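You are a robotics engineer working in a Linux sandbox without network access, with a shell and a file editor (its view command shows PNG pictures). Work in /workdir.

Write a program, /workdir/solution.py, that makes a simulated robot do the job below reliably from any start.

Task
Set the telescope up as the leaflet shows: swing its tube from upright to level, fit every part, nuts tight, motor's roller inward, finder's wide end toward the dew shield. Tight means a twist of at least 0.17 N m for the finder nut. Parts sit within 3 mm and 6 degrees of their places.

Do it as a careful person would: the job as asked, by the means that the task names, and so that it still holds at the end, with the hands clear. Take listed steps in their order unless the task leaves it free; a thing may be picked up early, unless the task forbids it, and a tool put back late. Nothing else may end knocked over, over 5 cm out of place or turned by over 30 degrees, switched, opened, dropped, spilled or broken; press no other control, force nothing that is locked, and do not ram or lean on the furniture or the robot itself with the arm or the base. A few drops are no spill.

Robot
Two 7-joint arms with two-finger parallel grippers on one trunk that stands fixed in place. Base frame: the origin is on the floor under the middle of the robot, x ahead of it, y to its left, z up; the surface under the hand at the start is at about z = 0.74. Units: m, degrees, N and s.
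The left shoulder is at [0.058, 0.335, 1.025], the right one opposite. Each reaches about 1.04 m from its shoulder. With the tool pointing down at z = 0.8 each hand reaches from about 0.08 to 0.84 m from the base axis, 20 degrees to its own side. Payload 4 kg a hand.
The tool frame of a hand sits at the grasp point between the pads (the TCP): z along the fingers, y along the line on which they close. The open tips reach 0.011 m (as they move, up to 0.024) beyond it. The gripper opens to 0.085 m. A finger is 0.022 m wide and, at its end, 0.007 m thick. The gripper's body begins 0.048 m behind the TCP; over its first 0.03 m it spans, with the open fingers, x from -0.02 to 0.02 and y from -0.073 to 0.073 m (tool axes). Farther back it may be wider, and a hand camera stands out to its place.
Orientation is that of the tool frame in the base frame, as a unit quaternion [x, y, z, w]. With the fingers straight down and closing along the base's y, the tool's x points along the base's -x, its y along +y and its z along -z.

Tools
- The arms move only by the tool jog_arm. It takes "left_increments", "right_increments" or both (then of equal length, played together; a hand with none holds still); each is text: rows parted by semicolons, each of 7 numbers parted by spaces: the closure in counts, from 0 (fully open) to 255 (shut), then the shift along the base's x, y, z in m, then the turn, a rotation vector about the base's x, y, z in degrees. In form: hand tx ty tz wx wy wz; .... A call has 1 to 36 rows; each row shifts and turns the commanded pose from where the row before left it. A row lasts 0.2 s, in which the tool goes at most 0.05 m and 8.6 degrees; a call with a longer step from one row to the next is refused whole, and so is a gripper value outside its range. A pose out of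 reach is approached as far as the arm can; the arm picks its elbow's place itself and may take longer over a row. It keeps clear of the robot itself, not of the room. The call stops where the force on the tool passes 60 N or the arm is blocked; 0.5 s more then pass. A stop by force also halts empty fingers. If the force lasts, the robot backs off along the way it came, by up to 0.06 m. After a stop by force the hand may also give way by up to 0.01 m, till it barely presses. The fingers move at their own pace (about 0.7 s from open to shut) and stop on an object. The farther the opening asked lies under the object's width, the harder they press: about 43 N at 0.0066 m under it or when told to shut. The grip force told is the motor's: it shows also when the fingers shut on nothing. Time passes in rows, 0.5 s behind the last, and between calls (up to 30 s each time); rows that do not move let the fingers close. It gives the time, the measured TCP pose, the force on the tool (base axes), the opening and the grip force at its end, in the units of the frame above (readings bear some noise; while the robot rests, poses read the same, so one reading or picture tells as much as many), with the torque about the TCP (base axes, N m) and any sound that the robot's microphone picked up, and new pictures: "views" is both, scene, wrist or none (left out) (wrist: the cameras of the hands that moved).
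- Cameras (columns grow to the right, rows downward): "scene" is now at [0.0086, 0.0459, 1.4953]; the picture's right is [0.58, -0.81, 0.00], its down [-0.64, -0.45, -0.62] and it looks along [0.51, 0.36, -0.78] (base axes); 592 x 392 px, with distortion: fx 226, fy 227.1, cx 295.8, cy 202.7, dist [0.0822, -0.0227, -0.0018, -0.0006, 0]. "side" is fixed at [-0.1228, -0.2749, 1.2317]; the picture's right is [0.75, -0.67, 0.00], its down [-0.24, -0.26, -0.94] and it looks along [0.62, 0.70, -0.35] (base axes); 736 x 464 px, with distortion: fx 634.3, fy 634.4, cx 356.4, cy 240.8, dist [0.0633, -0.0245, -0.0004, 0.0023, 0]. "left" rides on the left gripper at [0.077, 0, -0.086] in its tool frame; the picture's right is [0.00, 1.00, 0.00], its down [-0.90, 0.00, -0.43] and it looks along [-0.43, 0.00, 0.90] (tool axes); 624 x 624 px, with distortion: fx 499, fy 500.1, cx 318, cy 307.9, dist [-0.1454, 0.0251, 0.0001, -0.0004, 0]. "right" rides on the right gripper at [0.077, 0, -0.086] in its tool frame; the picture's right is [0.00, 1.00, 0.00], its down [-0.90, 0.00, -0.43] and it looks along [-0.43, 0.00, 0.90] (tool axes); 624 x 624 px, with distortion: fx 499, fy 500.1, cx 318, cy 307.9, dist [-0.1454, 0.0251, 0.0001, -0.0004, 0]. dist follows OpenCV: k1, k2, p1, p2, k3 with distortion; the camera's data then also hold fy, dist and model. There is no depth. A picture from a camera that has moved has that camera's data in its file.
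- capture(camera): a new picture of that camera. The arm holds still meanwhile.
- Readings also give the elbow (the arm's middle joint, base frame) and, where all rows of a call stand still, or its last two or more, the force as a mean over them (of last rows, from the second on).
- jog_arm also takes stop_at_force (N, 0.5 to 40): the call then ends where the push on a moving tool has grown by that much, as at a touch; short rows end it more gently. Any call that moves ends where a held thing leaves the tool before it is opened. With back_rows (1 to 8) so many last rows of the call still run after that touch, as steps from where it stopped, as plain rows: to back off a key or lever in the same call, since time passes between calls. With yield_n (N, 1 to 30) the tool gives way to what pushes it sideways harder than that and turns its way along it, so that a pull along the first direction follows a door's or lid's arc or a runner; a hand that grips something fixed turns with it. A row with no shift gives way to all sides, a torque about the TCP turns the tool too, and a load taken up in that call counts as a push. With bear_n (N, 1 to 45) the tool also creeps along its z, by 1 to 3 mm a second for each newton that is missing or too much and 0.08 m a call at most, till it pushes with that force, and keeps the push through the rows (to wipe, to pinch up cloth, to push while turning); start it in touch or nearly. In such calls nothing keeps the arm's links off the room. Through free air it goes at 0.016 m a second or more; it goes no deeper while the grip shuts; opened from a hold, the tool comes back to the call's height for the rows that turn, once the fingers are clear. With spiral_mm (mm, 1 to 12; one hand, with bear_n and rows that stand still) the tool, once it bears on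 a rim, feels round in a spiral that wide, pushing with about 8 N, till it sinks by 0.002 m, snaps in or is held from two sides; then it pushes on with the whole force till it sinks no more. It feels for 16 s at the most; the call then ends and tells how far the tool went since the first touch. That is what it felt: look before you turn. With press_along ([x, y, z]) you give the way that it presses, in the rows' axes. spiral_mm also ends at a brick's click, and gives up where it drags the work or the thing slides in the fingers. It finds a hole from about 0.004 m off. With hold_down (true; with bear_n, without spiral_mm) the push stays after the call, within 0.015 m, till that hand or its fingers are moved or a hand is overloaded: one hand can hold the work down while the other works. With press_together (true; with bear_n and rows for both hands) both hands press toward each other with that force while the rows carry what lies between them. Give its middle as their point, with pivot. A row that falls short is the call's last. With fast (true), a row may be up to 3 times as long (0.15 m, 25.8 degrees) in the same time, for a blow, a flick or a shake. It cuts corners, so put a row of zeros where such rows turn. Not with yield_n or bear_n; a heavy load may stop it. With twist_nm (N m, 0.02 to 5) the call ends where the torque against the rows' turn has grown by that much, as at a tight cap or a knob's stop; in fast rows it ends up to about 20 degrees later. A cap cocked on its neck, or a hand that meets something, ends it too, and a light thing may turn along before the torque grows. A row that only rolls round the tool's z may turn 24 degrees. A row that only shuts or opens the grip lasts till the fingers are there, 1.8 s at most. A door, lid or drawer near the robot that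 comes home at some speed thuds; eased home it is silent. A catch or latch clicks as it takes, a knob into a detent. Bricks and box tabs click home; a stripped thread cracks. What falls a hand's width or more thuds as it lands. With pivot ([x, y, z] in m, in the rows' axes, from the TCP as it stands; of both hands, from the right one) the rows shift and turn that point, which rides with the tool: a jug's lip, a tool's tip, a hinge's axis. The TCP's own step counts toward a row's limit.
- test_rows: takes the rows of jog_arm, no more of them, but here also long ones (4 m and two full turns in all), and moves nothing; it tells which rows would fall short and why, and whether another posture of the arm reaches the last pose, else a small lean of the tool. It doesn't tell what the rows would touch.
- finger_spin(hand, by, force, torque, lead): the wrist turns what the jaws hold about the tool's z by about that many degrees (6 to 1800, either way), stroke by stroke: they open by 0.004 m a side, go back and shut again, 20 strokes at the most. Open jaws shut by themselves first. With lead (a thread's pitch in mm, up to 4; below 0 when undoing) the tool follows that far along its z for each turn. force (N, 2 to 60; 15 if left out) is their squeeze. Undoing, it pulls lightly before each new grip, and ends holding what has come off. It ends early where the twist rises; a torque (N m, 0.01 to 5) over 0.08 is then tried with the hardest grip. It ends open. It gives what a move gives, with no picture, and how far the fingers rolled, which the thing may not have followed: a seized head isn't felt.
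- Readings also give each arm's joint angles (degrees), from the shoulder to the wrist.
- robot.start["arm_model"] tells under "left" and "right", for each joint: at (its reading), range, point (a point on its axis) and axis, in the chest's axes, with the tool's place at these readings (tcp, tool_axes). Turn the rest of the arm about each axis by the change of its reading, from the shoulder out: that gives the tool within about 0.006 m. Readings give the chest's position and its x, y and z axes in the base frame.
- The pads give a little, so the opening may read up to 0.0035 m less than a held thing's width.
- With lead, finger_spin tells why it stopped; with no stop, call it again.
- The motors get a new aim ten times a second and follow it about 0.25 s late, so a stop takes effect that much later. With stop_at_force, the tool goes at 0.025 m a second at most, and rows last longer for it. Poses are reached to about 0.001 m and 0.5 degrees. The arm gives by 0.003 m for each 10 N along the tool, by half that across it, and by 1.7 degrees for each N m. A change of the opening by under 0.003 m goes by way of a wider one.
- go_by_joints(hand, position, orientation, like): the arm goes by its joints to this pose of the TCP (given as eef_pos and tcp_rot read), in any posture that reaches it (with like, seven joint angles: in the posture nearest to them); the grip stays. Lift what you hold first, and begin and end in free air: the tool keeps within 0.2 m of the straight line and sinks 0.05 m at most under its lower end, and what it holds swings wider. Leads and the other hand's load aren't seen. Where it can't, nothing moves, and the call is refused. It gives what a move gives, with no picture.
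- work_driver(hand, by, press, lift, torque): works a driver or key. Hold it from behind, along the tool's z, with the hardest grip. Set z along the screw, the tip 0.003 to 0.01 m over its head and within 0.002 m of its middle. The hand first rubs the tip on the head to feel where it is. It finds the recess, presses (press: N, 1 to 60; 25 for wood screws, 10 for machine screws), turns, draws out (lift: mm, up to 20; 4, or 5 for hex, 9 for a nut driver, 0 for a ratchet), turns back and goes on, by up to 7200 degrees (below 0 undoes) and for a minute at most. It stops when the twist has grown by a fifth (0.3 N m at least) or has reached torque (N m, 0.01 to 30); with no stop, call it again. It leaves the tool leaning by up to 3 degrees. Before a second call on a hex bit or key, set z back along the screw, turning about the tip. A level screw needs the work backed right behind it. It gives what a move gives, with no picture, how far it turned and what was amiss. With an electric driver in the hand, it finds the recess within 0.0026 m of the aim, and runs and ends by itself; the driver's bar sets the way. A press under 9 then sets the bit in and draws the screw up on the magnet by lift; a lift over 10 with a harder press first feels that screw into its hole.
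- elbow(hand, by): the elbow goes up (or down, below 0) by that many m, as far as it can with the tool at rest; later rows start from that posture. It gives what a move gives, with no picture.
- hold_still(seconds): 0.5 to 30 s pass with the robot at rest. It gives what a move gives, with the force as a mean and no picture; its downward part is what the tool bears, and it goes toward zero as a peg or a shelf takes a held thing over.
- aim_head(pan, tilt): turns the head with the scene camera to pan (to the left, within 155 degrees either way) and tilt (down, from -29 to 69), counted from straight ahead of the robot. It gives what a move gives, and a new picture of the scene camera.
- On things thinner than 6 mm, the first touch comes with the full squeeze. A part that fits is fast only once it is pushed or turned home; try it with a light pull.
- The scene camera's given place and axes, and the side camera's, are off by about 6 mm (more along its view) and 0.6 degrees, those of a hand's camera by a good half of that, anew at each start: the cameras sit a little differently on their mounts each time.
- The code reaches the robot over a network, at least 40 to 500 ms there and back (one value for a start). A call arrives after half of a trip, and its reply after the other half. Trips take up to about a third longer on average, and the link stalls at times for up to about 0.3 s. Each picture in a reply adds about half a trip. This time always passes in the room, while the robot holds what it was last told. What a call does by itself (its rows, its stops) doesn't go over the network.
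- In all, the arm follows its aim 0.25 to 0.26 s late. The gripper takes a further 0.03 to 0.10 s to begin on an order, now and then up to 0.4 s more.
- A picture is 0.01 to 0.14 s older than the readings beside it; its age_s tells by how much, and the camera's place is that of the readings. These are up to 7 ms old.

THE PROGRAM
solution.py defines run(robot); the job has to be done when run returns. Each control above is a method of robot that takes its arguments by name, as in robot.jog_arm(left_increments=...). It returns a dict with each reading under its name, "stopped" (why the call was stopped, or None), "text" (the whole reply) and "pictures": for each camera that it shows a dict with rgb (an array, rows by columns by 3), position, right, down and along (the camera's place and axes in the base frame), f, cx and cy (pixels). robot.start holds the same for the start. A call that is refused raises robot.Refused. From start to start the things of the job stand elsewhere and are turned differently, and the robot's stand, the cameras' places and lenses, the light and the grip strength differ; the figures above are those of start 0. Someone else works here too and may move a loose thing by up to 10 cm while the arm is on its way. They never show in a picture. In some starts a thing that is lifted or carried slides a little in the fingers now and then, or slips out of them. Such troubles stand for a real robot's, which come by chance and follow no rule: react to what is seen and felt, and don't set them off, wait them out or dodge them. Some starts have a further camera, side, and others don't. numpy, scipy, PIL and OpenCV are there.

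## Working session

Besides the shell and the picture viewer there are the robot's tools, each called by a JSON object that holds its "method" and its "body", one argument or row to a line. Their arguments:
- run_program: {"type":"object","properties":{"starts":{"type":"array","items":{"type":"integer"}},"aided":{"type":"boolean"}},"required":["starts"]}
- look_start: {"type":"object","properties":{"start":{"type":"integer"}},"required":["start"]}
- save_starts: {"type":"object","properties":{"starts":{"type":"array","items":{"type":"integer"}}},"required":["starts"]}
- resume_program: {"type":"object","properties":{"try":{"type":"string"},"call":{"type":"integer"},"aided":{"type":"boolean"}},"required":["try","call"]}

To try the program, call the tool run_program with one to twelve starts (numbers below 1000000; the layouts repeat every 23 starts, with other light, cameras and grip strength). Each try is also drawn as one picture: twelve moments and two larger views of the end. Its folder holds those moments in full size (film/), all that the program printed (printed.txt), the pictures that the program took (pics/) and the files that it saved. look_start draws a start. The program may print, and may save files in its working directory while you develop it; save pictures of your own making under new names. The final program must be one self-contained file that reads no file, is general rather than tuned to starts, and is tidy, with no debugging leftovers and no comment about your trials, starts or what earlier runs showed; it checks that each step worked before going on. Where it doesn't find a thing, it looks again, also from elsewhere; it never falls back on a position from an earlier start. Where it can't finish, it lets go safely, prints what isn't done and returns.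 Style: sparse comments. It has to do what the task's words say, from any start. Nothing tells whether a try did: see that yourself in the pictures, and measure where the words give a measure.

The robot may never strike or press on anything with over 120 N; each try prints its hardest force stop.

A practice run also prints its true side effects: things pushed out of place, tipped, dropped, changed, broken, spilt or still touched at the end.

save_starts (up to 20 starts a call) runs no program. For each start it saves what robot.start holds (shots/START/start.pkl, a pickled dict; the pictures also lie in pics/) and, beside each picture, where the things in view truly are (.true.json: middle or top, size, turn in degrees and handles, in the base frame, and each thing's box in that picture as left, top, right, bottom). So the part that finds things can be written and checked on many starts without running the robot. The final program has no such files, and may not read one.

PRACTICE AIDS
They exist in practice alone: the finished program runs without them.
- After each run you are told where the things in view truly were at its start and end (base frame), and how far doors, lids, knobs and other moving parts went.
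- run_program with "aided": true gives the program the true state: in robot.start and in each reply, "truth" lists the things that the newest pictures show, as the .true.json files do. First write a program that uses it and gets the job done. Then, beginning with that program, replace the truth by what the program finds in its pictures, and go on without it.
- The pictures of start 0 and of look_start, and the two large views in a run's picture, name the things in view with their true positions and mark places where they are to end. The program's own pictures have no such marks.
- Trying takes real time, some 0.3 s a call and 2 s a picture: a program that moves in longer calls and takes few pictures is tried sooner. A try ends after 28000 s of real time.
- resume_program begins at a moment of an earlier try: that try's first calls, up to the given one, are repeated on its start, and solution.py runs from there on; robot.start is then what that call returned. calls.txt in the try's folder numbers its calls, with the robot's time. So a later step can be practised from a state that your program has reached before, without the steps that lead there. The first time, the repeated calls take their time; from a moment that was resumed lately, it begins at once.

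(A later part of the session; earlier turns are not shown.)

```bash
cd /workdir && cat src/f_scene.py src/e_arm.py dev/lay.py dev/lg.sh
```

```text
# ---------------------------------------------------------------- the parts and the scene

def turns_about(axis, count):
    return [frame(turn(axis, 360 * i / count)) for i in range(count)]


class Grip:
    """A place of the tool in a part's frame, with the finger tips some mm past the spot."""

    def __init__(self, spot, across, toward, width, cost=0.0, past=8):
        self.width, self.cost = width * MM, cost
        self.pose = frame(np.column_stack([np.cross(across, toward), across, toward]),
                          np.array(spot) * MM - toward * (finger_tip(self.width) - past * MM))


def grips(spots, across, width, cost=0.0, flips=(1,), toward=-Z, most=60, past=8):
    """Grips at the spots, the best first, pitched about the closing line by up to `most` degrees."""
    return [Grip(spot, flip * across, turn(across, pitch) @ toward, width, cost + 0.3 * rank + min((pitch / 30) ** 2, 4), past)
            for rank, spot in enumerate(spots) for flip in flips for pitch in range(-most, most + 1, 12)]


def heights(*zs):
    return [(0, 0, z) for z in zs]


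class Part:
    """turns: what leaves it the same; rests: the ways it can lie; entry: how deep it goes into its seat, in mm."""

    def __init__(self, name, shape, paint, turns, rests, grips, on_tube, seat, entry, way=-Z, twins=(np.eye(4),)):
        self.name, self.shape, self.paint, self.turns, self.rests, self.twins = name, shape, paint, turns, rests, twins
        self.grips = sorted(grips, key=lambda grip: grip.cost)
        self.on_tube, self.seat, self.entry, self.way = on_tube, seat, entry * MM, way
        self.rise = 7 * MM * (shape is NUT)
        self.pose, self.failed = None, []
        self.lost = self.handled = self.fitted = False

    @property
    def middle(self):
        return apply(self.pose, self.shape.middle)

    def same_pose(self, A, B, distance, degrees):
        centre = frame(None, self.shape.middle)
        return any(close(A @ T @ centre, B @ centre, distance, degrees) for T in self.turns)

    def sits_at(self, T, goal, distance):
        axis = X if self.shape is DEW_SHIELD else Z
        return (angle_between(T[:3, :3] @ axis, goal[:3, :3] @ axis) < 5
                and self.same_pose(T, goal, distance, 10 if len(self.turns) > 2 else 5))


def make_parts():
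    """The parts in the leaflet's order."""
    once, twice, round_z, both = turns_about(Z, 1), turns_about(Z, 2), turns_about(Z, 24), (1, -1)
    up, on_end, on_side, over = np.eye(3), turn(Y, 90), turn(X, 90), turn(X, 180)

    def lens(name, shape, height, width, on_tube, seat):
        holds = grips(heights(height - 16, height - 11), Y, width) + grips(heights(height - 26), Y, width, 1, most=180)
        return Part(name, shape, shape.paints[1], round_z, [up, on_end, over], holds, on_tube, seat, 22.5)

    def nut(side):
        holds = grips(heights(10.5, 12.5), Y, 25) + grips(heights(9.3), Y, 25, 1, most=180, past=3)
        return Part('finder nut', NUT, 'brass', round_z, [up, on_end, over], holds, True, shift(0, side * STUD, RAIL + 6), 12.3)

    rolled = [grip for roll in (-45, -25, 25, 45)
              for grip in grips([(-24, 0, 32)], turn(X, roll) @ Y, 20.4, 1 + (roll / 30) ** 2, both, turn(X, roll) @ -Z, 36)]
    return [
        Part('keypad', KEYPAD, 'white', twice, [up, on_end, on_side, over],
             grips([(0, 0, 17), (18, 0, 19.5), (24, 0, 19.5)], Y, 40, 0, both)
             + grips([(22, 0, 10)], Y, 40, 2, both, most=180, past=1) + grips(heights(10), X, 70, 2, most=180, past=1),
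             False, shift(*KEYPAD_TRAY, PLATE), 6.5),
        Part('battery pack', BATTERY, 'yellow', twice, [up, on_end],
             grips([(0, 0, 24), (14, 0, 24)], Y, 34, 0, both) + grips(heights(24), X, 58, 1)
             + grips(heights(17), X, 58, 2, most=180) + grips([(12, 0, 17)], Y, 34, 2, both, most=180),
             False, shift(*BATTERY_TRAY, PLATE), 8.7, twins=turns_about(X, 4)),
        lens('blue eyepiece', eyepiece(58, 'blue'), 58, 36, False, shift(*BLUE_CUP, 20)),
        lens('green eyepiece', eyepiece(52, 'green'), 52, 36, False, shift(*GREEN_CUP, 20)),
        Part('roller motor', MOTOR, 'black', once, [up, turn(Y, -90)],
             grips(heights(27, 33), Y, 42, 0, both) + grips(heights(40), X, 38, 2, both, most=24),
             False, shift(*MOTOR_TRAY, MOTOR_FLOOR), 7.6),
        Part('dew shield', DEW_SHIELD, 'black', turns_about(X, 24), [up, on_end], grips([(0, 0, -4)], Y, 58.6, 0, both),
             True, shift(0, FLANGE - 30, 0) @ frame(turn(Z, 90)), FLANGE - CELL_END, Y, twice),
        Part('counterweight', COUNTERWEIGHT, 'steel', round_z, [up, on_end], grips(heights(13, 16), Y, 32),
             True, shift(0, PEG, PEG_FOOT), 28, twins=turns_about(X, 2)),
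        Part('finder bracket', BRACKET, 'orange', twice, [up, on_side, over],
             grips(heights(19, 23), Y, 17) + grips(heights(19, 23), X, 27, 0.5) + grips(heights(19), X, 27, 2, most=180, past=3),
             True, shift(0, 0, RAIL) @ frame(turn(Z, 90)), 18.1),
        nut(-1), nut(1),
        Part('finder scope', FINDER, 'white', once, [up, turn(X, 76), turn(X, -76)],
             grips([(0, 0, 32), (-24, 0, 32)], Y, 20.4, 0, both) + rolled,
             True, shift(0, 0, RAIL + SOCKET_FLOOR) @ frame(turn(Z, -90)), 11.3),
        lens('barlow lens', BARLOW, 60, 39.4, True, shift(0, DIAGONAL, 22.2)),
        lens('red eyepiece', eyepiece(66, 'red'), 66, 36, True, shift(0, DIAGONAL, 60.2))]


def tube_pose(stand, swing):
    return stand @ shift(*PIVOT) @ frame(turn(X, swing - 90))


class Scene:
    """What is known of where things are. swing is the tube's angle from upright, in degrees."""

    def __init__(self):
        self.stand = self.ground = self.leaflet = None
        self.swing = 0.0
        self.parts = make_parts()

    @property
    def tube(self):
        return tube_pose(self.stand, self.swing)

    def seat(self, part):
        return (self.tube if part.on_tube else self.stand) @ part.seat

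    def way_in(self, part):
        return (self.tube if part.on_tube else self.stand)[:3, :3] @ part.way

    def move_stand(self, stand, swing):
        old = (self.stand, self.tube) if self.stand is not None else None
        self.stand, self.swing = stand, swing
        if self.ground is None:
            self.ground = stand
        for part in self.parts:
            if part.fitted:
                part.pose = (self.stand, self.tube)[part.on_tube] @ inv(old[part.on_tube]) @ part.pose

    def floor(self, P):
        """The height of the table, the board or the stand's plate under the points."""
        board, plate = np.abs(apply(inv(self.ground @ shift(-45, 0, 0)), P)), np.abs(apply(inv(self.stand), P))
        return self.ground[2, 3] + MM * (BOARD_TOP * ((board[:, 0] < 0.16) & (board[:, 1] < 0.36)) - BOARD_TOP
                                         + PLATE * ((plate[:, 0] < 0.09) & (plate[:, 1] < 0.16)))

    def slope_near(self, point, reach):
        """The way down over an edge within this reach of the point, or None."""
        ways = np.array([T[:3, 0] for T in turns_about(Z, 16)])
        heights = self.floor(point + (reach + 4 * MM) * ways)
        return unit((heights.mean() - heights) @ ways) if np.ptp(heights) > MM else None

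    def laid(self, shape, R, point):
        """The shape turned by R and let down with its middle over the point."""
        T = frame(R, point - R @ shape.middle)
        P = apply(T, shape.points)
        sunk = self.floor(P) - P[:, 2]
        lift = min(sunk.max(), np.percentile(sunk[P[:, 2] < P[:, 2].min() + 3 * MM], 50) + 4 * MM)
        return moved(T, lift * Z)

    def fixtures(self):
        if self.stand is None:
            return []
        return [(STAND, self.stand), (TUBE, self.tube)] + [(LEAFLET, self.leaflet)] * (self.leaflet is not None)

    def things(self, without=None):
        return self.fixtures() + [(p.shape, p.pose) for p in self.parts if p.pose is not None and p is not without]

    def looks(self, views, without=None, table_only=False):
        return [Look(view, self.things(without) + [(SURROUNDINGS, self.ground)] * table_only) for view in views]

    def obstacles(self, without=None):
        room = [(BOARD, self.ground), (ROOM, self.ground)] if self.ground is not None else []
        return self.things(without) + room + [(TRUNK, np.eye(4))]


# ---------------------------------------------------------------- the arm

class Trouble(Exception):
    """A step did not work."""


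class Refusal(Trouble):
    """The robot would not make a call."""


class Dropped(Trouble):
    """The held part left the fingers."""


class Lost(Trouble):
    """A part is nowhere to be seen."""


class Kinematics:
    def __init__(self, start, side):
        model = start['arm_model'][side]
        chest = frame(np.array(start['chest axes'], float).T, start['chest position'])
        self.zero = np.radians(model['at'])
        self.limits = np.radians(np.array(model['range']) + np.outer([8, 8, 8, 4, 8, 5, 8], [1, -1]))
        self.limits[3, 0] = np.radians(22)
        self.points, self.axes = apply(chest, model['point']), unit(np.array(model['axis']) @ chest[:3, :3].T)
        self.tool = chest @ frame(Rotation.from_matrix(np.array(model['tool_axes']).T).as_matrix(), model['tcp'])
        self.cross = np.array([np.cross(a, np.eye(3)).T for a in self.axes])
        self.shoulder = self.points[1]

    def chain(self, Q):
        """Joint points, joint axes and tool poses for rows of joint angles."""
        n = len(Q)
        R, t = np.tile(np.eye(3), (n, 1, 1)), np.zeros((n, 3))
        points, axes = np.empty((n, 7, 3)), np.empty((n, 7, 3))
        for j, K in enumerate(self.cross):
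            points[:, j], axes[:, j] = R @ self.points[j] + t, R @ self.axes[j]
            a = (Q[:, j] - self.zero[j])[:, None, None]
            R = R @ (np.eye(3) + np.sin(a) * K + (1 - np.cos(a)) * (K @ K))
            t = points[:, j] - R @ self.points[j]
        tools = np.tile(np.eye(4), (n, 1, 1))
        tools[:, :3, :3], tools[:, :3, 3] = R @ self.tool[:3, :3], R @ self.tool[:3, 3] + t
        return points, axes, tools

    def settle(self, T, Q, rounds=20):
        """From each row of Q, the joint angles that reach T with the third joint kept; and which do."""
        Q, free = np.array(Q, float), [0, 1, 3, 4, 5, 6]
        for _ in range(rounds):
            points, axes, tools = self.chain(Q)
            error = np.c_[T[:3, 3] - tools[:, :3, 3],
                          0.3 * Rotation.from_matrix(T[:3, :3] @ tools[:, :3, :3].transpose(0, 2, 1)).as_rotvec()]
            reached = np.abs(error).max(1) < 1e-4
            if reached.all():
                break
            J = np.concatenate([np.cross(axes, tools[:, None, :3, 3] - points), 0.3 * axes], 2)[:, free]
            step = np.linalg.solve(J @ J.transpose(0, 2, 1) + 1e-4 * np.eye(6), J @ error[..., None])[..., 0]
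            Q[:, free] += step / np.maximum(1, np.abs(step).max(1, keepdims=True) / 0.7)
        return Q, reached

    def allowed(self, Q):
        return ((Q >= self.limits[:, 0]) & (Q <= self.limits[:, 1])).all(-1)

    def strain(self, Q):
        room = np.minimum(Q - self.limits[:, 0], self.limits[:, 1] - Q)
        straight_wrist = np.maximum(0, 1 - np.abs(Q[..., 5]) / 0.35)
        return (np.abs(Q[..., 2]) + 0.4 * np.abs(Q[..., 4]) + 1.5 * straight_wrist + (Q[..., 5] < 0)
                + (np.maximum(0, 1 - room / 0.3) ** 2).sum(-1))

    def postures(self, T):
        """Joint angles that reach T with the elbow up, the easiest first."""
        wrist = T[:3, 3] - 0.31 * T[:3, 2] - self.shoulder
        reach = np.linalg.norm(wrist)
        if not 0.245 < reach < 0.73:
            return []
        bend = np.arccos(np.clip((reach ** 2 - 0.42 ** 2 - 0.314 ** 2) / (2 * 0.42 * 0.314), -1, 1))
        lean = np.arccos(wrist[2] / reach) - np.arcsin(0.314 * np.sin(bend) / reach)
        seeds = np.array([[-np.arctan2(wrist[1], wrist[0]), lean, swivel, bend, 0, 0.9, 0]
                          for swivel in (0, -0.5, 0.5, -1, 1)])
        _, axes, tools = self.chain(seeds)
        for seed, axis, tool in zip(seeds, axes, tools):
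            x = align(T[:3, 2], tool[:3, 2]) @ T[:3, 0]
            seed[6] = np.arctan2(np.cross(tool[:3, 0], x) @ axis[6], tool[:3, 0] @ x)
        Q, reached = self.settle(T, seeds)
        Q = np.vstack([Q[reached], Q[reached] * [1, 1, 1, 1, 1, -1, 1] + np.pi * np.array([0, 0, 0, 0, 1, 0, 1])])
        Q = (Q + np.pi) % (2 * np.pi) - np.pi
        Q = Q[self.allowed(Q) & (np.abs(Q[:, 4]) < 2.1)]
        return list(Q[np.argsort(self.strain(Q))])

    def near(self, T, q):
        """The joint angles for T that continue from q, or None."""
        Q, reached = self.settle(T, [q])
        return Q[0] if reached[0] and self.allowed(Q[0]) and np.abs(Q[0] - q).max() < 1.2 else None


def closure(width):
    return int(np.clip(round(np.interp(width, [0.0001, 0.0284, 0.0524, 0.085], [255, 170, 100, 0])), 0, 255))


class Arm:
    """The left arm's readings and plain moves. aim is the commanded pose, which the tool follows within a mm."""

    def __init__(self, robot):
        self.robot, self.reading = robot, dict(robot.start)
        self.kinematics = Kinematics(robot.start, 'left')
        self.mount = Mount()
        self.cameras = [inv(self.tool) @ View(robot.start['pictures']['left'], self.mount).given]
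        self.camera = self.cameras[0]
        self.aim, self.grip = self.tool, closure(self.width)

    @property
    def tool(self):
        return frame(Rotation.from_quat(self.reading['left_tcp_rot']).as_matrix(), self.reading['left_eef_pos'])

    @property
    def joints(self):
        return np.radians(self.reading['left_joint angles'])

    @property
    def width(self):
        return self.reading['left_width']

    @property
    def force(self):
        return np.array(self.reading['left_wrist_force'])

    def call(self, control, aim=None, **arguments):
        """Makes a call that should end at the aim; returns why it was stopped, or None."""
        try:
            reply = getattr(self.robot, control)(**arguments)
        except self.robot.Refused as refusal:
            raise Refusal(f'{control} was refused: {refusal}')
        self.reading.update(reply)
        if aim is not None and not reply['stopped'] and not close(aim, self.tool, 2.5 * MM, 1.1): log('lag', control, mmdeg(difference(self.tool, aim)), np.degrees(self.joints).round(), level=3)  #DEV
        if reply.get('sound') or 'sound' in reply['text']: log('SOUND', [l for l in reply['text'].splitlines() if 'sound' in l], level=3)  #DEV
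        self.aim = self.tool if aim is None or reply['stopped'] or not close(aim, self.tool, 4 * MM, 1.5) else aim
        return reply['stopped']

    def follow(self, poses, pace=0.045, spin=8.4, rest=0, **options):
        rows, last = [], self.aim
        for T in poses:
            step = difference(T, last)
            n = int(max(1, np.ceil(np.linalg.norm(step[:3]) / pace), np.ceil(np.degrees(np.linalg.norm(step[3:])) / spin)))
            text = f'{self.grip} ' + ' '.join(f'{v / n:.6f}' for v in (*step[:3], *np.degrees(step[3:])))
            rows += [(text, nudged(last, step * (i + 1) / n)) for i in range(n)]
            last = T
        rows += [(f'{self.grip} 0 0 0 0 0 0', last)] * rest
        for i in range(0, len(rows), 36):
            texts, aims = zip(*rows[i:i + 36])
            stopped = self.call('jog_arm', aims[-1], left_increments=';'.join(texts), **options)
            if stopped:
                return stopped
        return None

    def swing_to(self, T, q):
        try:
            return self.call('go_by_joints', T, hand='left', position=T[:3, 3].tolist(),
                             orientation=Rotation.from_matrix(T[:3, :3]).as_quat().tolist(), like=np.degrees(q).tolist())
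        except Refusal:
            log('refused', np.degrees(q))  #DEV
            return self.follow([*self.kinematics.chain(joint_line(self.joints, q, 0.08))[2][1:-1], T])

    def set_grip(self, counts):
        self.grip = counts
        self.follow([], rest=1)

    def view(self):
        view = View(self.robot.capture(camera='left')['pictures']['left'], self.mount)
        self.cameras.append(inv(self.tool) @ view.given)
        self.camera = nudged(self.camera, np.median([difference(T, self.camera) for T in self.cameras], 0))
        view.tool = view.given @ inv(self.camera)
        view.fingers = [(hand_shape(self.width), view.tool)]
        log('pic', len(self.cameras) - 1, 'w', self.width, level=2); dump(len(self.cameras) - 1)  #DEV
        return view
"""layouts from truth"""
import json,glob,pickle,sys
sys.path.insert(0,'/workdir/dev')
from lib import *
def truth(s):
    T={}
    for f in sorted(glob.glob(f'/workdir/shots/{s%23}/pics/*.true.json')):
        for t in json.load(open(f))['things']: T[(t['name'],tuple(t['centre']))]=t
    return list(T.values())
def start(s): return pickle.load(open(f'/workdir/shots/{s}/start.pkl','rb'))
def stand_of(T):
    for t in T:
        if t['name']=='telescope tube': return frame(None,np.array(t['pivot'])-[0.04,0,0.2])
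        if t['name']=='telescope stand': return frame(None,[*t['centre'][:2],0.749])
def part_pose(p,t):
    yaw=t['yaw']+(90 if p.name in('keypad','battery pack','roller motor') else 0)
    R=turn(Z,yaw)
    if p.name=='dew shield': R=turn(Z,90)
    elif t['tilt']>60: R=R@p.rests[1]
    return frame(R,np.array(t['centre'])-R@p.shape.middle)
def fill(scene,T):
    scene.stand=scene.ground=stand_of(T); scene.leaflet=scene.stand@shift(268,343,-9)
    T=list(T)
    for p in scene.parts:
        t=next((t for t in T if t['name']==p.name),None)
        if t: T.remove(t); p.pose=part_pose(p,t); p.truth=t
def lines(v,items,scale=1.5,rot=False,im=None,col=(0,255,0),step=0.004):
    if im is None: im=cv2.resize((255*np.clip(v.rgb[...,::-1]/255.*1.2,0,1)**0.85).astype('uint8'),None,fx=scale,fy=scale,interpolation=cv2.INTER_CUBIC)
    for sh,T in items:
        P=apply(T,sh.edges(apply(inv(T),v.eye),step)[0]); P=P[v.sees(P,[(sh,T)])]
        P=P[(apply(inv(v.pose),P)[:,2]>0.03)]
        for u in v.project(P): cv2.circle(im,tuple(np.round(((u+0.5)*scale-0.5)*16).astype(int)),9,col,-1,cv2.LINE_AA,4)
    return cv2.rotate(im,cv2.ROTATE_180) if rot else im
def show(ims,cols=None,out='/tmp/a.png'):
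    cols=cols or len(ims); rows=[]
    for i in range(0,len(ims),cols):
        r=ims[i:i+cols]; H=max(x.shape[0] for x in r)
        rows.append(np.hstack([cv2.copyMakeBorder(x,0,H-x.shape[0],0,4,0) for x in r]))
    W=max(r.shape[1] for r in rows)
    cv2.imwrite(out,np.vstack([cv2.copyMakeBorder(r,0,4,0,W-r.shape[1],0) for r in rows]))
NOM=frame(Rotation.from_matrix(np.array([[0,1,0],[-0.9022,0,-0.4313],[-0.4313,0,0.9022]]).T).as_matrix(),[0.077,0,-0.0864])
def load_view(png,mount,width=0.085):
    p=json.load(open(png[:-4]+'.json')); p['rgb']=cv2.imread(png)[...,::-1]
    v=View(p,mount)
    if 'left' in png.split('/')[-1]:
        v.tool=v.given@inv(NOM); v.fingers=[(hand_shape(width),v.tool)]
    v.name=png
    return v
def run_views(folder,mount):
    return [load_view(f,mount) for f in sorted(glob.glob(folder+'/pics/*_left.png'))]
def log_views(folder,mount):
    import re
    W=[float(l.split()[-1]) for l in open(folder+'/log.txt') if re.search(r'\bpic \d+ w',l)]
    F=sorted(glob.glob(folder+'/pics/*_left.png'))
    F=F[len(F)-len(W):] if len(F)>len(W) else F
    return [None]+[load_view(f,mount,w) for f,w in zip(F,W)]
def restore(folder,tag):
    """job as it was at a dump; with an int tag also job.view"""
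    import re
    folder='/workdir/runs/'+folder; S=pickle.load(open(folder+'/states.pkl','rb')); d=S[tag]
    class R: pass
    r=R(); r.start=start(int(folder.split('start')[1])%23); job=Job(r); s=job.scene
    s.stand,s.ground,s.leaflet,s.swing=d['stand'],d['ground'],d['leaflet'],d['swing']
    for p,x in zip(s.parts,d['parts']): p.pose,p.fitted,p.handled,p.failed=x
    job.held=d['held'] and Held(s.parts[d['held'][0]],*d['held'][1:])
    a=job.arm; a.mount.pose=d['mount']; a.mount.woods=d['woods']; a.camera=d['camera']
    a.reading.update({'left_joint angles':np.degrees(d['joints']),'left_eef_pos':d['tool'][:3,3],'left_tcp_rot':Rotation.from_matrix(d['tool'][:3,:3]).as_quat(),'left_width':d['width']}); a.aim=a.tool
    F=sorted(glob.glob(folder+'/pics/*_left.png')); F=F[len(F)-max(k for k in S if isinstance(k,int)):]
    def pic(n):
        v=load_view(F[n-1],a.mount,S[n]['width']); v.tool=v.given@inv(a.camera); v.fingers=[(hand_shape(S[n]['width']),v.tool)]; return v
    job.pic=pic; job.tags=list(S)
    if isinstance(tag,int): job.view=pic(tag)
    return job
def layer(look,paint,scale=1.0):
    L=look.layers[LAYERS.index(paint)]
    return cv2.resize(np.dstack([np.clip(-L,0,1),np.clip(L,0,1)*0+0.0,np.clip(L,0,1)])*255,None,fx=2*scale,fy=2*scale).astype('uint8')
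#!/bin/bash
# usage: lg.sh folder pattern
grep -E "$2" /workdir/runs/$1/log.txt | sed 's/support //; s/  */ /g; s/; the commanded pose is now the measured one//' | cut -c1-${3:-260}
```

```bash
cd /workdir && cat src/b_model.py; sed -n 150,246p src/a_geom.py
```

```text
# ---------------------------------------------------------------- models, in mm

def finger_tip(width):
    """How far the finger tips reach beyond the TCP at this opening, in m."""
    return np.sqrt(0.0575 ** 2 - (width / 2 - 0.0057) ** 2) - 0.0332


def prism(half, outline, paint):
    return Hull([(x, y, z) for x in (-half, half) for y, z in outline], paint)


def rod_x(xs, radius, paint, z=0, bore=0.0, rounding=0.0):
    return Ring((xs[0], 0, z), (xs[1], 0, z), radius, paint, bore, rounding)


def rod_y(ys, radius, paint, rounding=0.0):
    return Ring((0, ys[0], 0), (0, ys[1], 0), radius, paint, 0, rounding)


@functools.lru_cache(maxsize=None)
def hand_at(opening):
    """The fingers at an opening in whole mm, and balls that cover the whole hand and wrist."""
    w, t = opening / 2, finger_tip(opening * MM) / MM
    knuckle = (69 - 0.2 * (42.5 - w), -88 + 0.55 * (42.5 - w))
    pad = ((w, t), (w + 7, t), (w + 12, t - 22), (w + 12, t - 37.5), (w, t - 37.5))
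    follower = ((w + 1, t - 37), (w + 14, t - 33), (w + 31, t - 47), (w + 31, t - 58), (w + 1, t - 52))
    links = ((w + 1, t - 43), (w + 12, t - 39), (w + 31, t - 52), knuckle, (30, -92), (6, -78))
    pads, others = [], [box((-20, 20), (-35, 35), (-97, -60), 'hand')]
    for s in (-1, 1):
        pads.append(prism(11, [(s * y, z) for y, z in pad], 'hand'))
        others += [prism(half, [(s * y, z) for y, z in side], 'hand') for half, side in ((14, follower), (19.5, links))]
    bulk = [box((63, 99), (-17, 17), (-111, -77), 'hand'), box((35, 70), (-8, 8), (-124, -98), 'hand'),
            box((35, 80), (-47, 47), (-163, -133), 'hand'), box((-55, -29), (-14, 14), (-118, -79), 'hand'),
            disc(38, (-135, -96), 'hand')]
    groups = [(np.vstack([s.surface(step * MM) for s in solids]), radius)
              for solids, step, radius in ((pads, 5, 0), (others, 10, 2), (bulk, 12, 5))]
    groups.append((np.outer(np.arange(-150, -310, -15), Z) * MM, 47))
    return (Shape(pads + others), np.vstack([P for P, _ in groups]),
            np.concatenate([np.full(len(P), r * MM) for P, r in groups]))


def hand_shape(width):
    return hand_at(int(round(width / MM)))[0]


# The stand's frame: origin under the middle of its plate, x away from its front, y along the level tube to its rear.
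BLUE_CUP, GREEN_CUP = (-48.2, -70.1), (-48.2, -128.1)
KEYPAD_TRAY, BATTERY_TRAY, MOTOR_TRAY = (-48, -5.7), (-48, 128.2), (-38.3, 52.7)
PLATE, MOTOR_FLOOR, PIVOT = 17.8, 179, (39.9, 0, 200.2)
STAND = Shape(
    [block(180, 319.6, (3.6, PLATE), 'slate', rounding=2),
     disc(20, (PLATE, 42.2), 'blue', *BLUE_CUP, 16.3, 0.8), disc(20, (PLATE, 42.2), 'green', *GREEN_CUP, 16.3, 0.8),
     block(23.4, 23.4, (PLATE, 174.7), 'slate', *MOTOR_TRAY, 1), block(45.4, 49.3, (174.7, MOTOR_FLOOR), 'slate', *MOTOR_TRAY)]
    + fence(71.4, 41.3, 3, (PLATE, 24.3), 'black', *KEYPAD_TRAY) + fence(59.3, 35.2, 3, (PLATE, 26.5), 'black', *BATTERY_TRAY)
    + fence(39.4, 43.3, 3, (MOTOR_FLOOR, 186.6), 'slate', *MOTOR_TRAY)
    + [Hull([(x, s * y, z) for x in xs for s in (-1, 1) for y, z in ((39.8, PLATE), (19, 204), (9, 216))], 'slate')
       for xs in ((-1.8, 5.8), (74.1, 81.5))])

# The tube's frame: origin at the pivot, with the stand's axes when the tube is level.
STUD, PEG, DIAGONAL, RAIL, PEG_FOOT, FLANGE, CELL_END = 48, -95, 144.9, 30.2, 27.8, -123.6, -157.8
CELL_WIDTH, PITCH, TWIST = 50.4 * MM, 1.0, 0.24
TUBE = Shape(
    [rod_y((96.8, -117.6), 24.1, 'white'), rod_y((-117.6, FLANGE), 28.7, 'black', 1),
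     rod_y((FLANGE, CELL_END), 25.3, 'black', 1.5), rod_y((96.8, 102.7), 24.1, 'black', 1), rod_y((102.7, 127), 15.2, 'steel'),
     rod_x((-52.1, -45.5), 44.7, 'brass', rounding=1), rod_x((-30, 30), 9, 'black', -15),
     block(23.8, 123.6, (20, RAIL), 'black', rounding=1), block(23.8, 25.7, (20, PEG_FOOT), 'black', 0, PEG, 1),
     disc(4, (PEG_FOOT, 55.8), 'steel', 0, PEG, rounding=1.5),
     disc(3, (RAIL, 48.3), 'steel', 0, STUD), disc(3, (RAIL, 48.3), 'steel', 0, -STUD),
     Hull([(x, y, z) for x in (-19, 19) for y, z in ((127, 20), (165, 20), (165, 11), (137, -18), (127, -18))], 'black'),
     disc(19.6, (20, 45.2), 'steel', 0, DIAGONAL, 16.4, 0.8)]
    + [rod_y((y - 7.1, y + 7.1), 26.7, 'black', 0.8) for y in (-STUD, 0, STUD)])

# The board under the stand with its cradle and socket, and the room, in the stand's first frame.
BOARD_TOP = 9
CRADLES = Shape([block(40, 50, (0, 9), 'wood', 70, 265), block(17, 27, (0, 12), 'wood', -40, 265)])
BOARD = Shape([block(320, 720, (-BOARD_TOP, 0), 'wood', -45, 0)] + CRADLES.solids)
ROOM_THINGS = Shape([box((260, 550), (-1000, -385), (-BOARD_TOP, 90), 'wall'), box((320, 550), (-1000, -520), (0, 330), 'wall')])
ROOM = Shape([box((-600, 550), (-1000, 900), (-60, -BOARD_TOP), 'wood'), box((500, 550), (-1000, 900), (0, 900), 'wall'),
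              box((290, 550), (-1000, 900), (580, 900), 'wall'), box((-900, 550), (720, 900), (-60, 900), 'wall')]
             + ROOM_THINGS.solids)
SURROUNDINGS = Shape([box(xs, ys, (-20, -10), 'wall') for xs, ys in (((-3000, -245), (-3000, 3000)), ((490, 3000), (-3000, 3000)),
                                                                    ((-3000, 3000), (575, 3000)))] + ROOM_THINGS.solids)
CLUTTER = Shape([box((-300, 550), (-1000, 900), (-60, 75), 'wood')])
TRUNK = Shape([disc(80, (700, 1450), 'hand'), disc(150, (1400, 1650), 'hand'), disc(70, (700, 1100), 'hand', 60, 330)])
LEAFLET = Shape([Hull([(x, y, z) for y in (-210, 210) for x, z in ((-96, 0), (-92, 0), (41, 265), (45, 265))], 'paper'),
                 box((-60, 140), (-210, 210), (0, 2), 'paper')])


def eyepiece(height, paint):
    return Shape([disc(15.85, (0, 22), 'steel', rounding=1), disc(18, (22, height - 6), paint, rounding=1.4),
                  disc(16.9, (height - 6, height), 'black', bore=11), disc(11, (height - 7, height - 5.8), 'glass')])


KEYPAD = Shape([block(70, 40, (0, 20), 'white', rounding=4.2)]
               + [disc(3.9, (20, 21), 'red', x, y) for x, y in ((13, 0), (-13, 0), (0, 11), (0, -11))])
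BATTERY = Shape([block(58, 34, (0, 34), 'yellow', rounding=3.2)])
MOTOR = Shape([block(22, 42, (0, 42), 'black', rounding=3.5), rod_x((19, 25), 2.5, 'steel', 21),
               rod_x((25, 33), 7, 'orange', 21, rounding=1)]
              + [block(8, 42, (0, 42), 'steel', x, rounding=3) for x in (-15, 15)])
DEW_SHIELD = Shape([rod_x((-30, 30), 29.3, 'black', bore=26, rounding=0.5)])
COUNTERWEIGHT = Shape([disc(16, (0, 22), 'steel', bore=4.4, rounding=0.6)])
SOCKET_FLOOR = 17.7
BRACKET = Shape([block(122, 24, (0, 6), 'orange', rounding=0.6), block(27, 17, (6, SOCKET_FLOOR), 'orange')]
                + fence(21, 11, 3, (SOCKET_FLOOR, 29), 'orange')
                + [disc(3.5, (5.8, 6.02), 'hole', s * STUD) for s in (-1, 1)])
NUT = Shape([disc(7.5, (0, 4), 'brass', bore=3), disc(12.5, (4, 14.5), 'brass', bore=3, rounding=0.5)])
FINDER = Shape([block(20, 10, (0, 24), 'black', rounding=1), rod_x((-40.3, 22), 10.2, 'white', 32, rounding=0.9),
                rod_x((22, 44.3), 13.2, 'black', 32, rounding=0.9), rod_x((-52.4, -40.3), 6.8, 'black', 32, rounding=0.9)])
BARLOW = Shape([disc(15.85, (0, 23), 'steel', rounding=1), disc(19.7, (23, 37), 'black'),
                disc(19.7, (37, 60), 'black', bore=16.2)])
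            t, side = np.where(inside, bore_out, t), np.where(inside, -1.0, side)
        hit = (t < far) & (t > 0)
        radial = unit((o + d * np.where(hit, t, 0)[:, None]) * [1, 1, 0])
        normal = np.where(side[:, None] == 0, -np.sign(dz)[:, None] * Z, side[:, None] * radial)
        return np.where(hit, t, np.inf), normal @ self.axes.T

    def circle(self, radius, height, step, side=1):
        a = np.linspace(0, 2 * np.pi, max(12, int(2 * np.pi * radius / step)), endpoint=False)
        out = np.stack([np.cos(a), np.sin(a), 0 * a], 1)
        samples = np.stack([radius * out + height * Z, np.cross(Z, out), side * out, 0 * out + np.sign(height) * Z], 1)
        return samples @ self.axes.T + np.outer([1, 0, 0, 0], self.middle)

    def edges(self, eye, step):
        found = [self.circle(r, h, step, side) for r, side in ((self.radius, 1), (self.bore, -1)) if r
                 for h in (-self.half, self.half)]
        o = (eye - self.middle) @ self.axes
        spread = np.arccos(min(1, self.radius / (np.hypot(o[0], o[1]) + 1e-9)))
        for a in np.arctan2(o[1], o[0]) + np.array([-spread, spread]) if spread else ():
            ends = [self.axes @ [self.radius * np.cos(a), self.radius * np.sin(a), h] + self.middle
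                    for h in (-self.half, self.half)]
            found.append(line_samples(step, *ends, 0 * Z, 0 * Z))
        return np.vstack(found)

    def surface(self, step):
        heights = np.linspace(-self.half, self.half, 2 + int(2 * self.half / step))
        return np.vstack([self.circle(self.radius, h, step)[:, 0] for h in heights])


def line_samples(step, a, b, normal_1, normal_2):
    """Along an edge: point, tangent and the normals of the two faces that meet there."""
    n = max(1, int(np.linalg.norm(b - a) / step))
    samples = np.tile([a, unit(b - a), normal_1, normal_2], (n, 1, 1))
    samples[:, 0] += np.outer((np.arange(n) + 0.5) / n, b - a)
    return samples


def box(xs, ys, zs, paint, rounding=0.0):
    return Hull(list(itertools.product(xs, ys, zs)), paint, rounding)


def block(sx, sy, zs, paint, x=0, y=0, rounding=0.0):
    return box((x - sx / 2, x + sx / 2), (y - sy / 2, y + sy / 2), zs, paint, rounding)


def disc(radius, zs, paint, x=0, y=0, bore=0.0, rounding=0.0):
    return Ring((x, y, zs[0]), (x, y, zs[1]), radius, paint, bore, rounding)


def fence(sx, sy, wall, zs, paint, x=0, y=0):
    """Four walls round an opening of sx by sy."""
    return ([block(wall, sy + 2 * wall, zs, paint, x + s * (sx + wall) / 2, y) for s in (-1, 1)]
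            + [block(sx, wall, zs, paint, x, y + s * (sy + wall) / 2) for s in (-1, 1)])


class Shape:
    """A rigid union of solids."""

    def __init__(self, solids):
        self.solids = solids
        self.paints = np.array([s.paint for s in solids] + [''])
        self.points = np.vstack([s.surface(max(6 * MM, s.reach / 8)) for s in solids])
        self.middle = (self.points.min(0) + self.points.max(0)) / 2
        self.reach = np.linalg.norm(self.points - self.middle, axis=1).max()

    def edges(self, eye, step):
        """Edge samples seen from the eye: sharp points, tangents and where the rounded edge shows."""
        found = [s.edges(eye, step) for s in self.solids]
        rounding = np.repeat([s.rounding for s in self.solids], [len(f) for f in found])[:, None]
        P, tangent, a, b = np.vstack(found).transpose(1, 0, 2)
        facing_a, facing_b = (a * (eye - P)).sum(1, keepdims=True), (b * (eye - P)).sum(1, keepdims=True)
        bulge = unit(np.where(facing_a * facing_b < 0, np.abs(facing_b) * a + np.abs(facing_a) * b, a + b))
        return P, tangent, P + rounding * (bulge - a - b)

    def cast(self, T, eye, rays):
        """Depth, solid index and normal of what each ray meets first."""
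        eye, rays = apply(inv(T), eye), rays @ T[:3, :3]
        depth, index, normal = np.full(len(rays), np.inf), np.full(len(rays), -1), np.zeros_like(rays)
        for i, solid in enumerate(self.solids):
            to = solid.middle - eye
            near = np.flatnonzero(to @ to - np.maximum(rays @ to, 0) ** 2 < solid.reach ** 2)
            if len(near):
                t, n = solid.cast(eye, rays[near])
                first = t < depth[near]
                near = near[first]
                depth[near], index[near], normal[near] = t[first], i, n[first]
        return depth, index, normal @ T[:3, :3].T

    def clearance(self, T, P, radii, cap):
        """The least gap between the shape at T and the balls at P, up to cap."""
        P = apply(inv(T), P)
        near = np.linalg.norm(P - self.middle, axis=1) - radii < self.reach + cap
        P, radii = P[near], radii[near]
        for solid in self.solids if len(P) else ():
            near = np.linalg.norm(P - solid.middle, axis=1) - radii < solid.reach + cap
            if near.any():
                cap = min(cap, (solid.distance(P[near]) - radii[near]).min())
        return cap
```

```bash
cd /workdir && cat src/h_find.py src/i_big.py; dev/lg.sh 019_start2 'TROUBLE|take|found |calibrated|drift|hold' 200 | head -40
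```

```text
# ---------------------------------------------------------------- finding things by paint and outline

# Relative to the wood: lightness, redness and blueness, then their spreads.
PAINTS = {
    'wood': [(0, -0.01, 0, 0.29, 0.04, 0.04), (-0.7, -0.02, 0.03, 0.35, 0.05, 0.07)],
    'slate': [(-0.97, -0.22, 0.41, 0.39, 0.04, 0.1), (-0.51, -0.23, 0.45, 0.22, 0.04, 0.04)],
    'black': [(-0.8, -0.2, 0.43, 0.25, 0.04, 0.05), (-1.25, -0.17, 0.39, 0.39, 0.05, 0.11), (-2, -0.14, 0.45, 0.35, 0.05, 0.1)],
    'white': [(0.46, -0.16, 0.2, 0.25, 0.04, 0.05), (0, -0.14, 0.2, 0.25, 0.04, 0.07)],
    'paper': [(0.2, -0.15, 0.2, 0.35, 0.04, 0.07), (-0.5, -0.17, 0.33, 0.4, 0.05, 0.1)],
    'steel': [(0.34, -0.16, 0.2, 0.28, 0.04, 0.05), (-0.1, -0.18, 0.15, 0.28, 0.04, 0.06)],
    'brass': [(-0.65, 0.07, -0.68, 0.27, 0.06, 0.15), (-0.1, 0.03, -0.53, 0.25, 0.04, 0.09), (0.5, -0.1, -0.2, 0.2, 0.06, 0.2)],
    'orange': [(-0.1, 0.4, -0.24, 0.25, 0.07, 0.12), (-0.53, 0.47, -0.43, 0.43, 0.09, 0.27)],
    'yellow': [(-0.17, -0.03, -1.1, 0.3, 0.05, 0.4), (-0.7, 0, -1.7, 0.3, 0.07, 0.4)],
    'red': [(-0.6, 0.8, 0.13, 0.3, 0.2, 0.09)],
    'green': [(-0.7, -0.75, -0.2, 0.35, 0.2, 0.09)],
    'blue': [(-0.5, -0.46, 0.92, 0.35, 0.15, 0.18)],
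    'glass': [(-1.11, -0.31, 0.77, 0.44, 0.08, 0.16)]}
LAYERS = [*PAINTS, 'foreign']
PLAINNESS = ['yellow', 'orange', 'red', 'green', 'blue', 'brass', 'white', 'black', 'steel']


def likelihoods(view):
    """At half size, how well each paint explains each pixel. The camera's colours are judged by the wood."""
    rgb = cv2.resize(view.rgb, None, fx=0.5, fy=0.5, interpolation=cv2.INTER_AREA).astype(np.float32) + 0.5
    red, blue = rgb[..., 0] / rgb[..., 1], rgb[..., 2] / rgb[..., 1]
    wooden = (red > 1.03) & (red < 1.5) & (blue > 0.48) & (blue < 0.88) & (red > 1.3 * blue) & (rgb[..., 1] > 40)
    if wooden.mean() > 0.3 or not view.mount.woods:
        view.mount.woods.append(np.median(rgb[wooden | ~wooden.any()], 0))
    q = np.log((rgb / np.median(view.mount.woods, 0) + 0.08) / 1.08).transpose(2, 0, 1)
    light = q.mean(0)
    features = light, q[0] - q[1] + 0.05 * light, q[2] - q[1] - 0.2 * light
    return np.array([sum((1 + sum(((f - m) / s) ** 2 for f, m, s in zip(features, c, c[3:])) / 6) ** -4.5 / np.prod(c[3:]).item()
                         for c in clusters) / len(clusters) for clusters in PAINTS.values()], np.float32)


class Look:
    """A view with, per paint, how much better it explains each pixel than the things known to be there (-1 to 1)."""

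    def __init__(self, view, things):
        self.view, self.things = view, things
        if view.likelihoods is None:
            view.likelihoods = likelihoods(view)
        like = view.likelihoods
        height, width = like.shape[1:]
        uv = np.stack(np.meshgrid(np.arange(2, view.size[0], 6), np.arange(2, view.size[1], 6)), -1)
        rays = view.rays(uv.reshape(-1, 2))
        nearest, expected = np.full(len(rays), np.inf), np.full(len(rays), 'wood', 'U8')
        for shape, T in things + view.fingers:
            depth, index, _ = shape.cast(T, view.eye, rays)
            expected, nearest = np.where(depth < nearest, shape.paints[index], expected), np.minimum(depth, nearest)
        known, hidden = like[0], np.zeros((height, width), bool)
        for paint in set(expected) - {'wood', 'hole'}:
            mask = cv2.dilate((expected == paint).reshape(uv.shape[:2]).astype(np.uint8), np.ones((3, 3)))
            mask = cv2.resize(mask, (width, height), interpolation=cv2.INTER_NEAREST) > 0
            if paint in ('paper', 'hand', 'wall'):
                hidden |= mask
            else:
                known = np.maximum(known, like[LAYERS.index(paint)] * mask)
        self.layers = np.concatenate([np.clip(np.log((like + 0.1) / (known + 1)) / 2.5, -1, 1),
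                                      [-1 / (1 + known / 3)]]) * ~hidden
        self.layers[:, 0] = self.layers[:, -16:] = self.layers[:, :, [0, -1]] = 0

    def read(self, layers, uv):
        u, v = np.clip((uv / 2 + 0.25).astype(int), 0, np.array(self.layers.shape[:0:-1]) - 1).T
        return self.layers[layers, v.T, u.T]

    def shows(self, point, reach):
        around = point + 0.6 * min(reach, 0.04) * np.array([0 * Z, X, -X, Y, -Y])
        return self.view.sees(around, self.things).mean() > 0.7

    def match(self, shape, T, offsets):
        """For the shape at T plus each offset: the area that agrees in paint, less what does not, and the area that tells."""
        eye, middle, n = self.view.eye, apply(T, shape.middle), 28
        step = 2.3 * shape.reach / n
        grid = (np.indices((n, n)).reshape(2, -1).T - (n - 1) / 2) * step @ align(Z, middle - eye)[:, :2].T + middle
        rays = unit(grid - eye)
        _, index, normal = shape.cast(T, eye, rays)
        paints = shape.paints[index]
        mirrors = (paints == 'steel') & (rays[:, 2] - 2 * (rays * normal).sum(1) * normal[:, 2] < 0.15)
        rim = (cv2.dilate((index >= 0).reshape(n, n).astype(np.uint8), np.ones((5, 5))).ravel() > 0) & (index < 0)
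        own = (index >= 0) & ~mirrors & (paints != 'hole')
        layers = np.array([LAYERS.index(p) if p in LAYERS else LAYERS.index('foreign') for p in shape.paints])[index]
        moves = self.view.project(middle + offsets) - self.view.project(middle)
        values = self.read(layers[own | rim], self.view.project(grid[own | rim]) + moves[:, None])
        areas = np.where(own, 1, 0.5)[own | rim] * step ** 2
        return values @ areas, np.abs(values) @ areas + 0.15 * own.sum() * step ** 2


def paint_peaks(looks, paint, points, size, count):
    """The places, among a grid of points 5 mm apart, where the looks show most of a paint."""
    total, weight = np.zeros(points.shape[:2]), np.full(points.shape[:2], 0.2)
    for look in looks:
        seen = look.view.sees(points[::3, ::3].reshape(-1, 3), look.things).reshape(points[::3, ::3].shape[:2])
        seen = np.kron(seen, np.ones((3, 3)))[:len(points), :points.shape[1]]
        total += seen * np.maximum(look.read(LAYERS.index(paint), look.view.project(points)), 0)
        weight += seen
    amount = cv2.GaussianBlur(total / weight, (0, 0), size / (5 * MM))
    peaks = (amount == cv2.dilate(amount, np.ones((7, 7)))) & (amount > max(0.03, 0.15 * amount.max()))
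    return points[peaks][np.argsort(-amount[peaks])[:count]]


def level_grid(xs, ys, z):
    return np.stack([*np.meshgrid(np.arange(*xs, 5), np.arange(*ys, 5)), ], -1) @ np.eye(2, 3) * MM + z * MM * Z


def best_matches(looks, shape, poses, step=4 * MM):
    """(agreeing area, its share, pose) for each pose at its best shift on the level, the best first."""
    offsets = (np.indices((11, 11)).reshape(2, -1).T - 5) * step @ np.eye(2, 3)
    found = []
    for T in poses:
        agreeing, compared = (sum(column) / len(looks) for column in zip(*[look.match(shape, T, offsets) for look in looks]))
        found.append((agreeing.max(), agreeing.max() / (compared[agreeing.argmax()] + 1e-9), moved(T, offsets[agreeing.argmax()])))
    return sorted(found, key=lambda f: -f[0])


def nearest_looks(looks, point, reach, count=4):
    looks = [look for look in looks if look.shows(point, reach)]
    return sorted(looks, key=lambda look: np.linalg.norm(look.view.eye - point))[:count]


def paint_share(looks, shape, T):
    agreeing, compared = (sum(column) for column in zip(*[look.match(shape, T, np.zeros((1, 3))) for look in looks]))
    return agreeing[0] / (compared[0] + 1e-9)


def refined(views, shape, T, spread, sigmas, blockers, axes=None):
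    """The pose T fitted to the views' edges, free to shift and turn about its middle by about the spread."""
    centre = frame(axes, apply(T, shape.middle))
    local = inv(centre) @ T
    place = lambda x, view: [(shape, centre @ nudged(np.eye(4), x) @ local)]
    return place(fit(views, place, spread, sigmas, blockers), None)[0][1]


class Sighting:
    """A pose of a shape, with how well paint and edges bear it out."""

    def __init__(self, looks, shape, pose, sigma=1.2):
        self.pose = pose
        self.paint = paint_share(looks, shape, pose)
        self.edges = edge_support([look.view for look in looks], shape, pose, looks[0].things, sigma)[0]
        self.score = self.paint + 2 * self.edges
        self.likely = self.paint > 0.22 and self.edges > 0.5 and self.score > 1.45


def resting_poses(scene, part, point):
    """The ways in which the part may lie with its middle over the point."""
    shape, poses = part.shape, []
    downhill = scene.slope_near(point, shape.reach)
    for rest in part.rests:
        period = 360 / sum(angle_between(rest @ T[:3, :3] @ rest.T @ Z, Z) < 1 for T in part.turns)
        yaws = np.arange(0, period, np.clip(0.55 / shape.reach, 10, 24)) if period > 20 else [0]
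        poses.append([scene.laid(shape, turn(Z, yaw) @ rest, point) for yaw in yaws])
    if downhill is not None and shape.reach < 0.025:
        poses.append([scene.laid(shape, turn(np.cross(Z, downhill), lean), point) for lean in (18, 36, 52)])
    return poses


def settled(scene, part, looks, T, free):
    """A sighting of the part from a rough pose on the table."""
    shape, views = part.shape, [look.view for look in looks]
    middle = apply(T, shape.middle)
    T = scene.laid(shape, T[:3, :3], middle)
    height, lean = (4 * MM, 0.2) if free or scene.slope_near(middle, shape.reach) is not None else (1.5 * MM, 0.015)
    lean = max(lean, 0.15 * (T[2, 2] < 0.95))
    pixel = min(np.linalg.norm(view.eye - middle) / view.f[0] for view in views)
    sigmas = np.geomspace(max(3 * MM / pixel, 3), 1, 5)
    T = refined(views, shape, T, [6 * MM, 6 * MM, height, lean, lean, 0.2], sigmas, looks[0].things)
    centre = frame(None, shape.middle)
    twins = [T @ centre @ twin @ inv(centre) for twin in part.twins]
    return Sighting(looks, shape, max(twins, key=lambda T: 3 * T[2, 2] + T[:3, 0] @ scene.seat(part)[:3, 0]))


def sighting(scene, part, looks, around=None, within=np.inf, free=False):
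    """The likeliest sighting of the part in the looks, or None."""
    shape = part.shape
    points = apply(scene.ground, level_grid((-240, 420), (-600, 570), 1.3 * shape.middle[2] / MM + 30 * (shape is DEW_SHIELD)))
    peaks = paint_peaks(looks, part.paint, points, shape.reach / 2.5, 30)
    rough = []
    for peak in [peak for peak in peaks if around is None or np.linalg.norm((peak - around)[:2]) < within][:7]:
        near = nearest_looks(looks, peak, shape.reach)
        for poses in resting_poses(scene, part, peak) if near else ():
            matches = best_matches(near[:3], shape, poses)
            unlike = [m for m in matches if not part.same_pose(m[2], matches[0][2], 1, 40)]
            rough += [(area, T, near) for area, share, T in matches[:1] + unlike[:1] if share > 0.1]
    rough.sort(key=lambda r: -r[0])
    found = [settled(scene, part, near, T, free) for area, T, near in rough[:7] if area > 0.4 * rough[0][0]]
    upright = 0.04 if part.handled else 0.2
    return max((s for s in found if s.likely), key=lambda s: s.score + upright * s.pose[2, 2], default=None)


def fit_stand(views, stand, swing, spread, sigmas, blockers=()):
    """The stand's pose, the tube's swing and the change of the camera's mount that suit the views best."""
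    def place(x, view):
        seen = view.pose @ inv(view.pose @ nudged(np.eye(4), x[5:])) @ nudged(stand, np.r_[x[:3], 0, 0, x[3]])
        return [(STAND, seen), (TUBE, tube_pose(seen, swing + x[4]))]

    x = fit(views, place, spread, sigmas, blockers)
    return nudged(stand, np.r_[x[:3], 0, 0, x[3]]), swing + x[4], nudged(np.eye(4), x[5:])


def stand_support(views, stand, swing, blockers=(), sigma=1.5):
    things = [(STAND, stand), (TUBE, tube_pose(stand, swing))]
    shares, weights = np.array([edge_support(views, *thing, things + list(blockers), sigma) for thing in things]).T
    return shares @ weights / (weights.sum() + 1e-9)


def find_stand(view, height, swing):
    """(support, pose) of the stand as the view shows it best."""
    look, found = Look(view, []), [(0, None)]
    for peak in paint_peaks([look], 'slate', level_grid((150, 950), (-300, 1100), height / MM + PLATE), 0.05, 2):
        poses = [frame(turn(Z, yaw), [*peak[:2], height]) for yaw in range(0, 360, 8)]
        rough = best_matches([look], STAND, poses, 0.014)[0][2]
        for flip in turns_about(Z, 2):
            poses = [rough @ flip @ frame(turn(Z, yaw)) for yaw in range(-6, 7, 2)]
            stand = best_matches([look], STAND, poses)[0][2]
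            stand = fit_stand([view], stand, swing, [0.01, 0.01, 0.004, 0.06, 0.5] + [1e-6] * 6, (8, 6, 4, 3, 2, 1.5))[0]
            found.append((stand_support([view], stand, swing), stand))
    return max(found, key=lambda f: f[0])


def find_leaflet(looks, ground):
    """The pose of the leaflet that stands on the table and faces the front, or None."""
    points = apply(ground, level_grid((100, 500), (-600, 700), 100))
    for peak in paint_peaks(looks, 'paper', points, 0.07, 1):
        near = sorted(looks, key=lambda look: np.linalg.norm(look.view.on_level(look.view.centre, peak[2]) - peak))[:5]
        poses = [frame(turn(Z, yaw) @ ground[:3, :3], [*peak[:2], ground[2, 3] - BOARD_TOP * MM]) for yaw in range(-24, 25, 4)]
        rough = best_matches(near, LEAFLET, poses, 0.02)[0][2]
        poses = [rough @ frame(turn(Z, yaw)) for yaw in range(-4, 5, 2)]
        spread = [0.01, 0.01, 1e-4, 1e-3, 1e-3, 0.05]
        return refined([look.view for look in near], LEAFLET, best_matches(near, LEAFLET, poses, 0.005)[0][2], spread,
                       (10, 7, 5, 3, 2), near[0].things)
    return None
 16 drift [-47.1 -32.7 0.0 117.1 -26.3 58.6 33.8] [67.3 -6.7 16.3 0.4 53.1 0.2 -62.2]
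 16 stand found 0.616 [1.0 0.0 0.0 0.4 -0.0 1.0 0.0 0.4 0.0 0.0 1.0 0.7 0.0 0.0 0.0 1.0]
 72 calibrated [449.9 410.1 749.0] 0.00877 [-1.0 0.9 -1.4 0.4 0.0 0.1]
 72 found battery pack [401.9 690.9 766.9] 0.629 0.756 0.796
 72 found finder bracket [279.0 413.2 764.1] 2.14 0.72 0.723
 72 found red eyepiece [249.6 93.7 782.2] 0.622 0.712 0.741
 72 found green eyepiece [642.7 297.4 765.8] 0.771 0.688 0.696
 72 found blue eyepiece [337.6 67.2 778.0] 1.04 0.643 0.76
 72 found finder nut [271.9 512.8 756.7] 0.136 0.727 0.839
 72 found finder nut [327.2 3.8 747.7] 0.164 0.644 0.788
 72 found keypad [285.8 600.8 759.8] 0.934 0.707 0.864
 72 found finder scope [262.2 731.9 771.8] 0.649 0.751 0.817
 72 found dew shield [519.9 675.1 780.8] 0.114 0.779 0.7
 72 found roller motor [436.5 765.5 770.0] 1.02 0.714 0.651
 72 found barlow lens [471.0 192.2 778.6] 0.129 0.664 0.622
 72 found counterweight [455.8 73.2 760.2] 0.228 0.811 0.754
 115 calibrated [450.0 410.1 749.1] 0.0263 [-0.9 0.9 -1.4 0.4 -0.0 0.1]
 131 take keypad grip 0.76 way 0.141 lean 12.6 q [-52.9 33.1 0.0 98.7 -1.8 60.7 -9.5]
 147 hold [-1.2 -0.1 -0.7 0.1 0.4 -0.5] still 0.645 0.796 slid 0.649 0.798 
 147 TROUBLE there is no free way
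 147 TROUBLE there is no free way
 147 TROUBLE there is no free way
 147 TROUBLE there is no free way
 147 TROUBLE there is no free way
 147 TROUBLE there is no free way
 147 TROUBLE there is no free way
 147 TROUBLE there is no free way
 147 TROUBLE there is no free way
 147 TROUBLE there is no free way
 147 TROUBLE there is no free way
 147 TROUBLE there is no free way
 147 TROUBLE there is no free way
 147 TROUBLE there is no free way
 147 TROUBLE there is no free way
 147 TROUBLE there is no free way
 179 hold [-0.2 0.2 0.3 -0.5 -0.1 0.1] still 0.612 0.785 slid 0.628 0.788 
```

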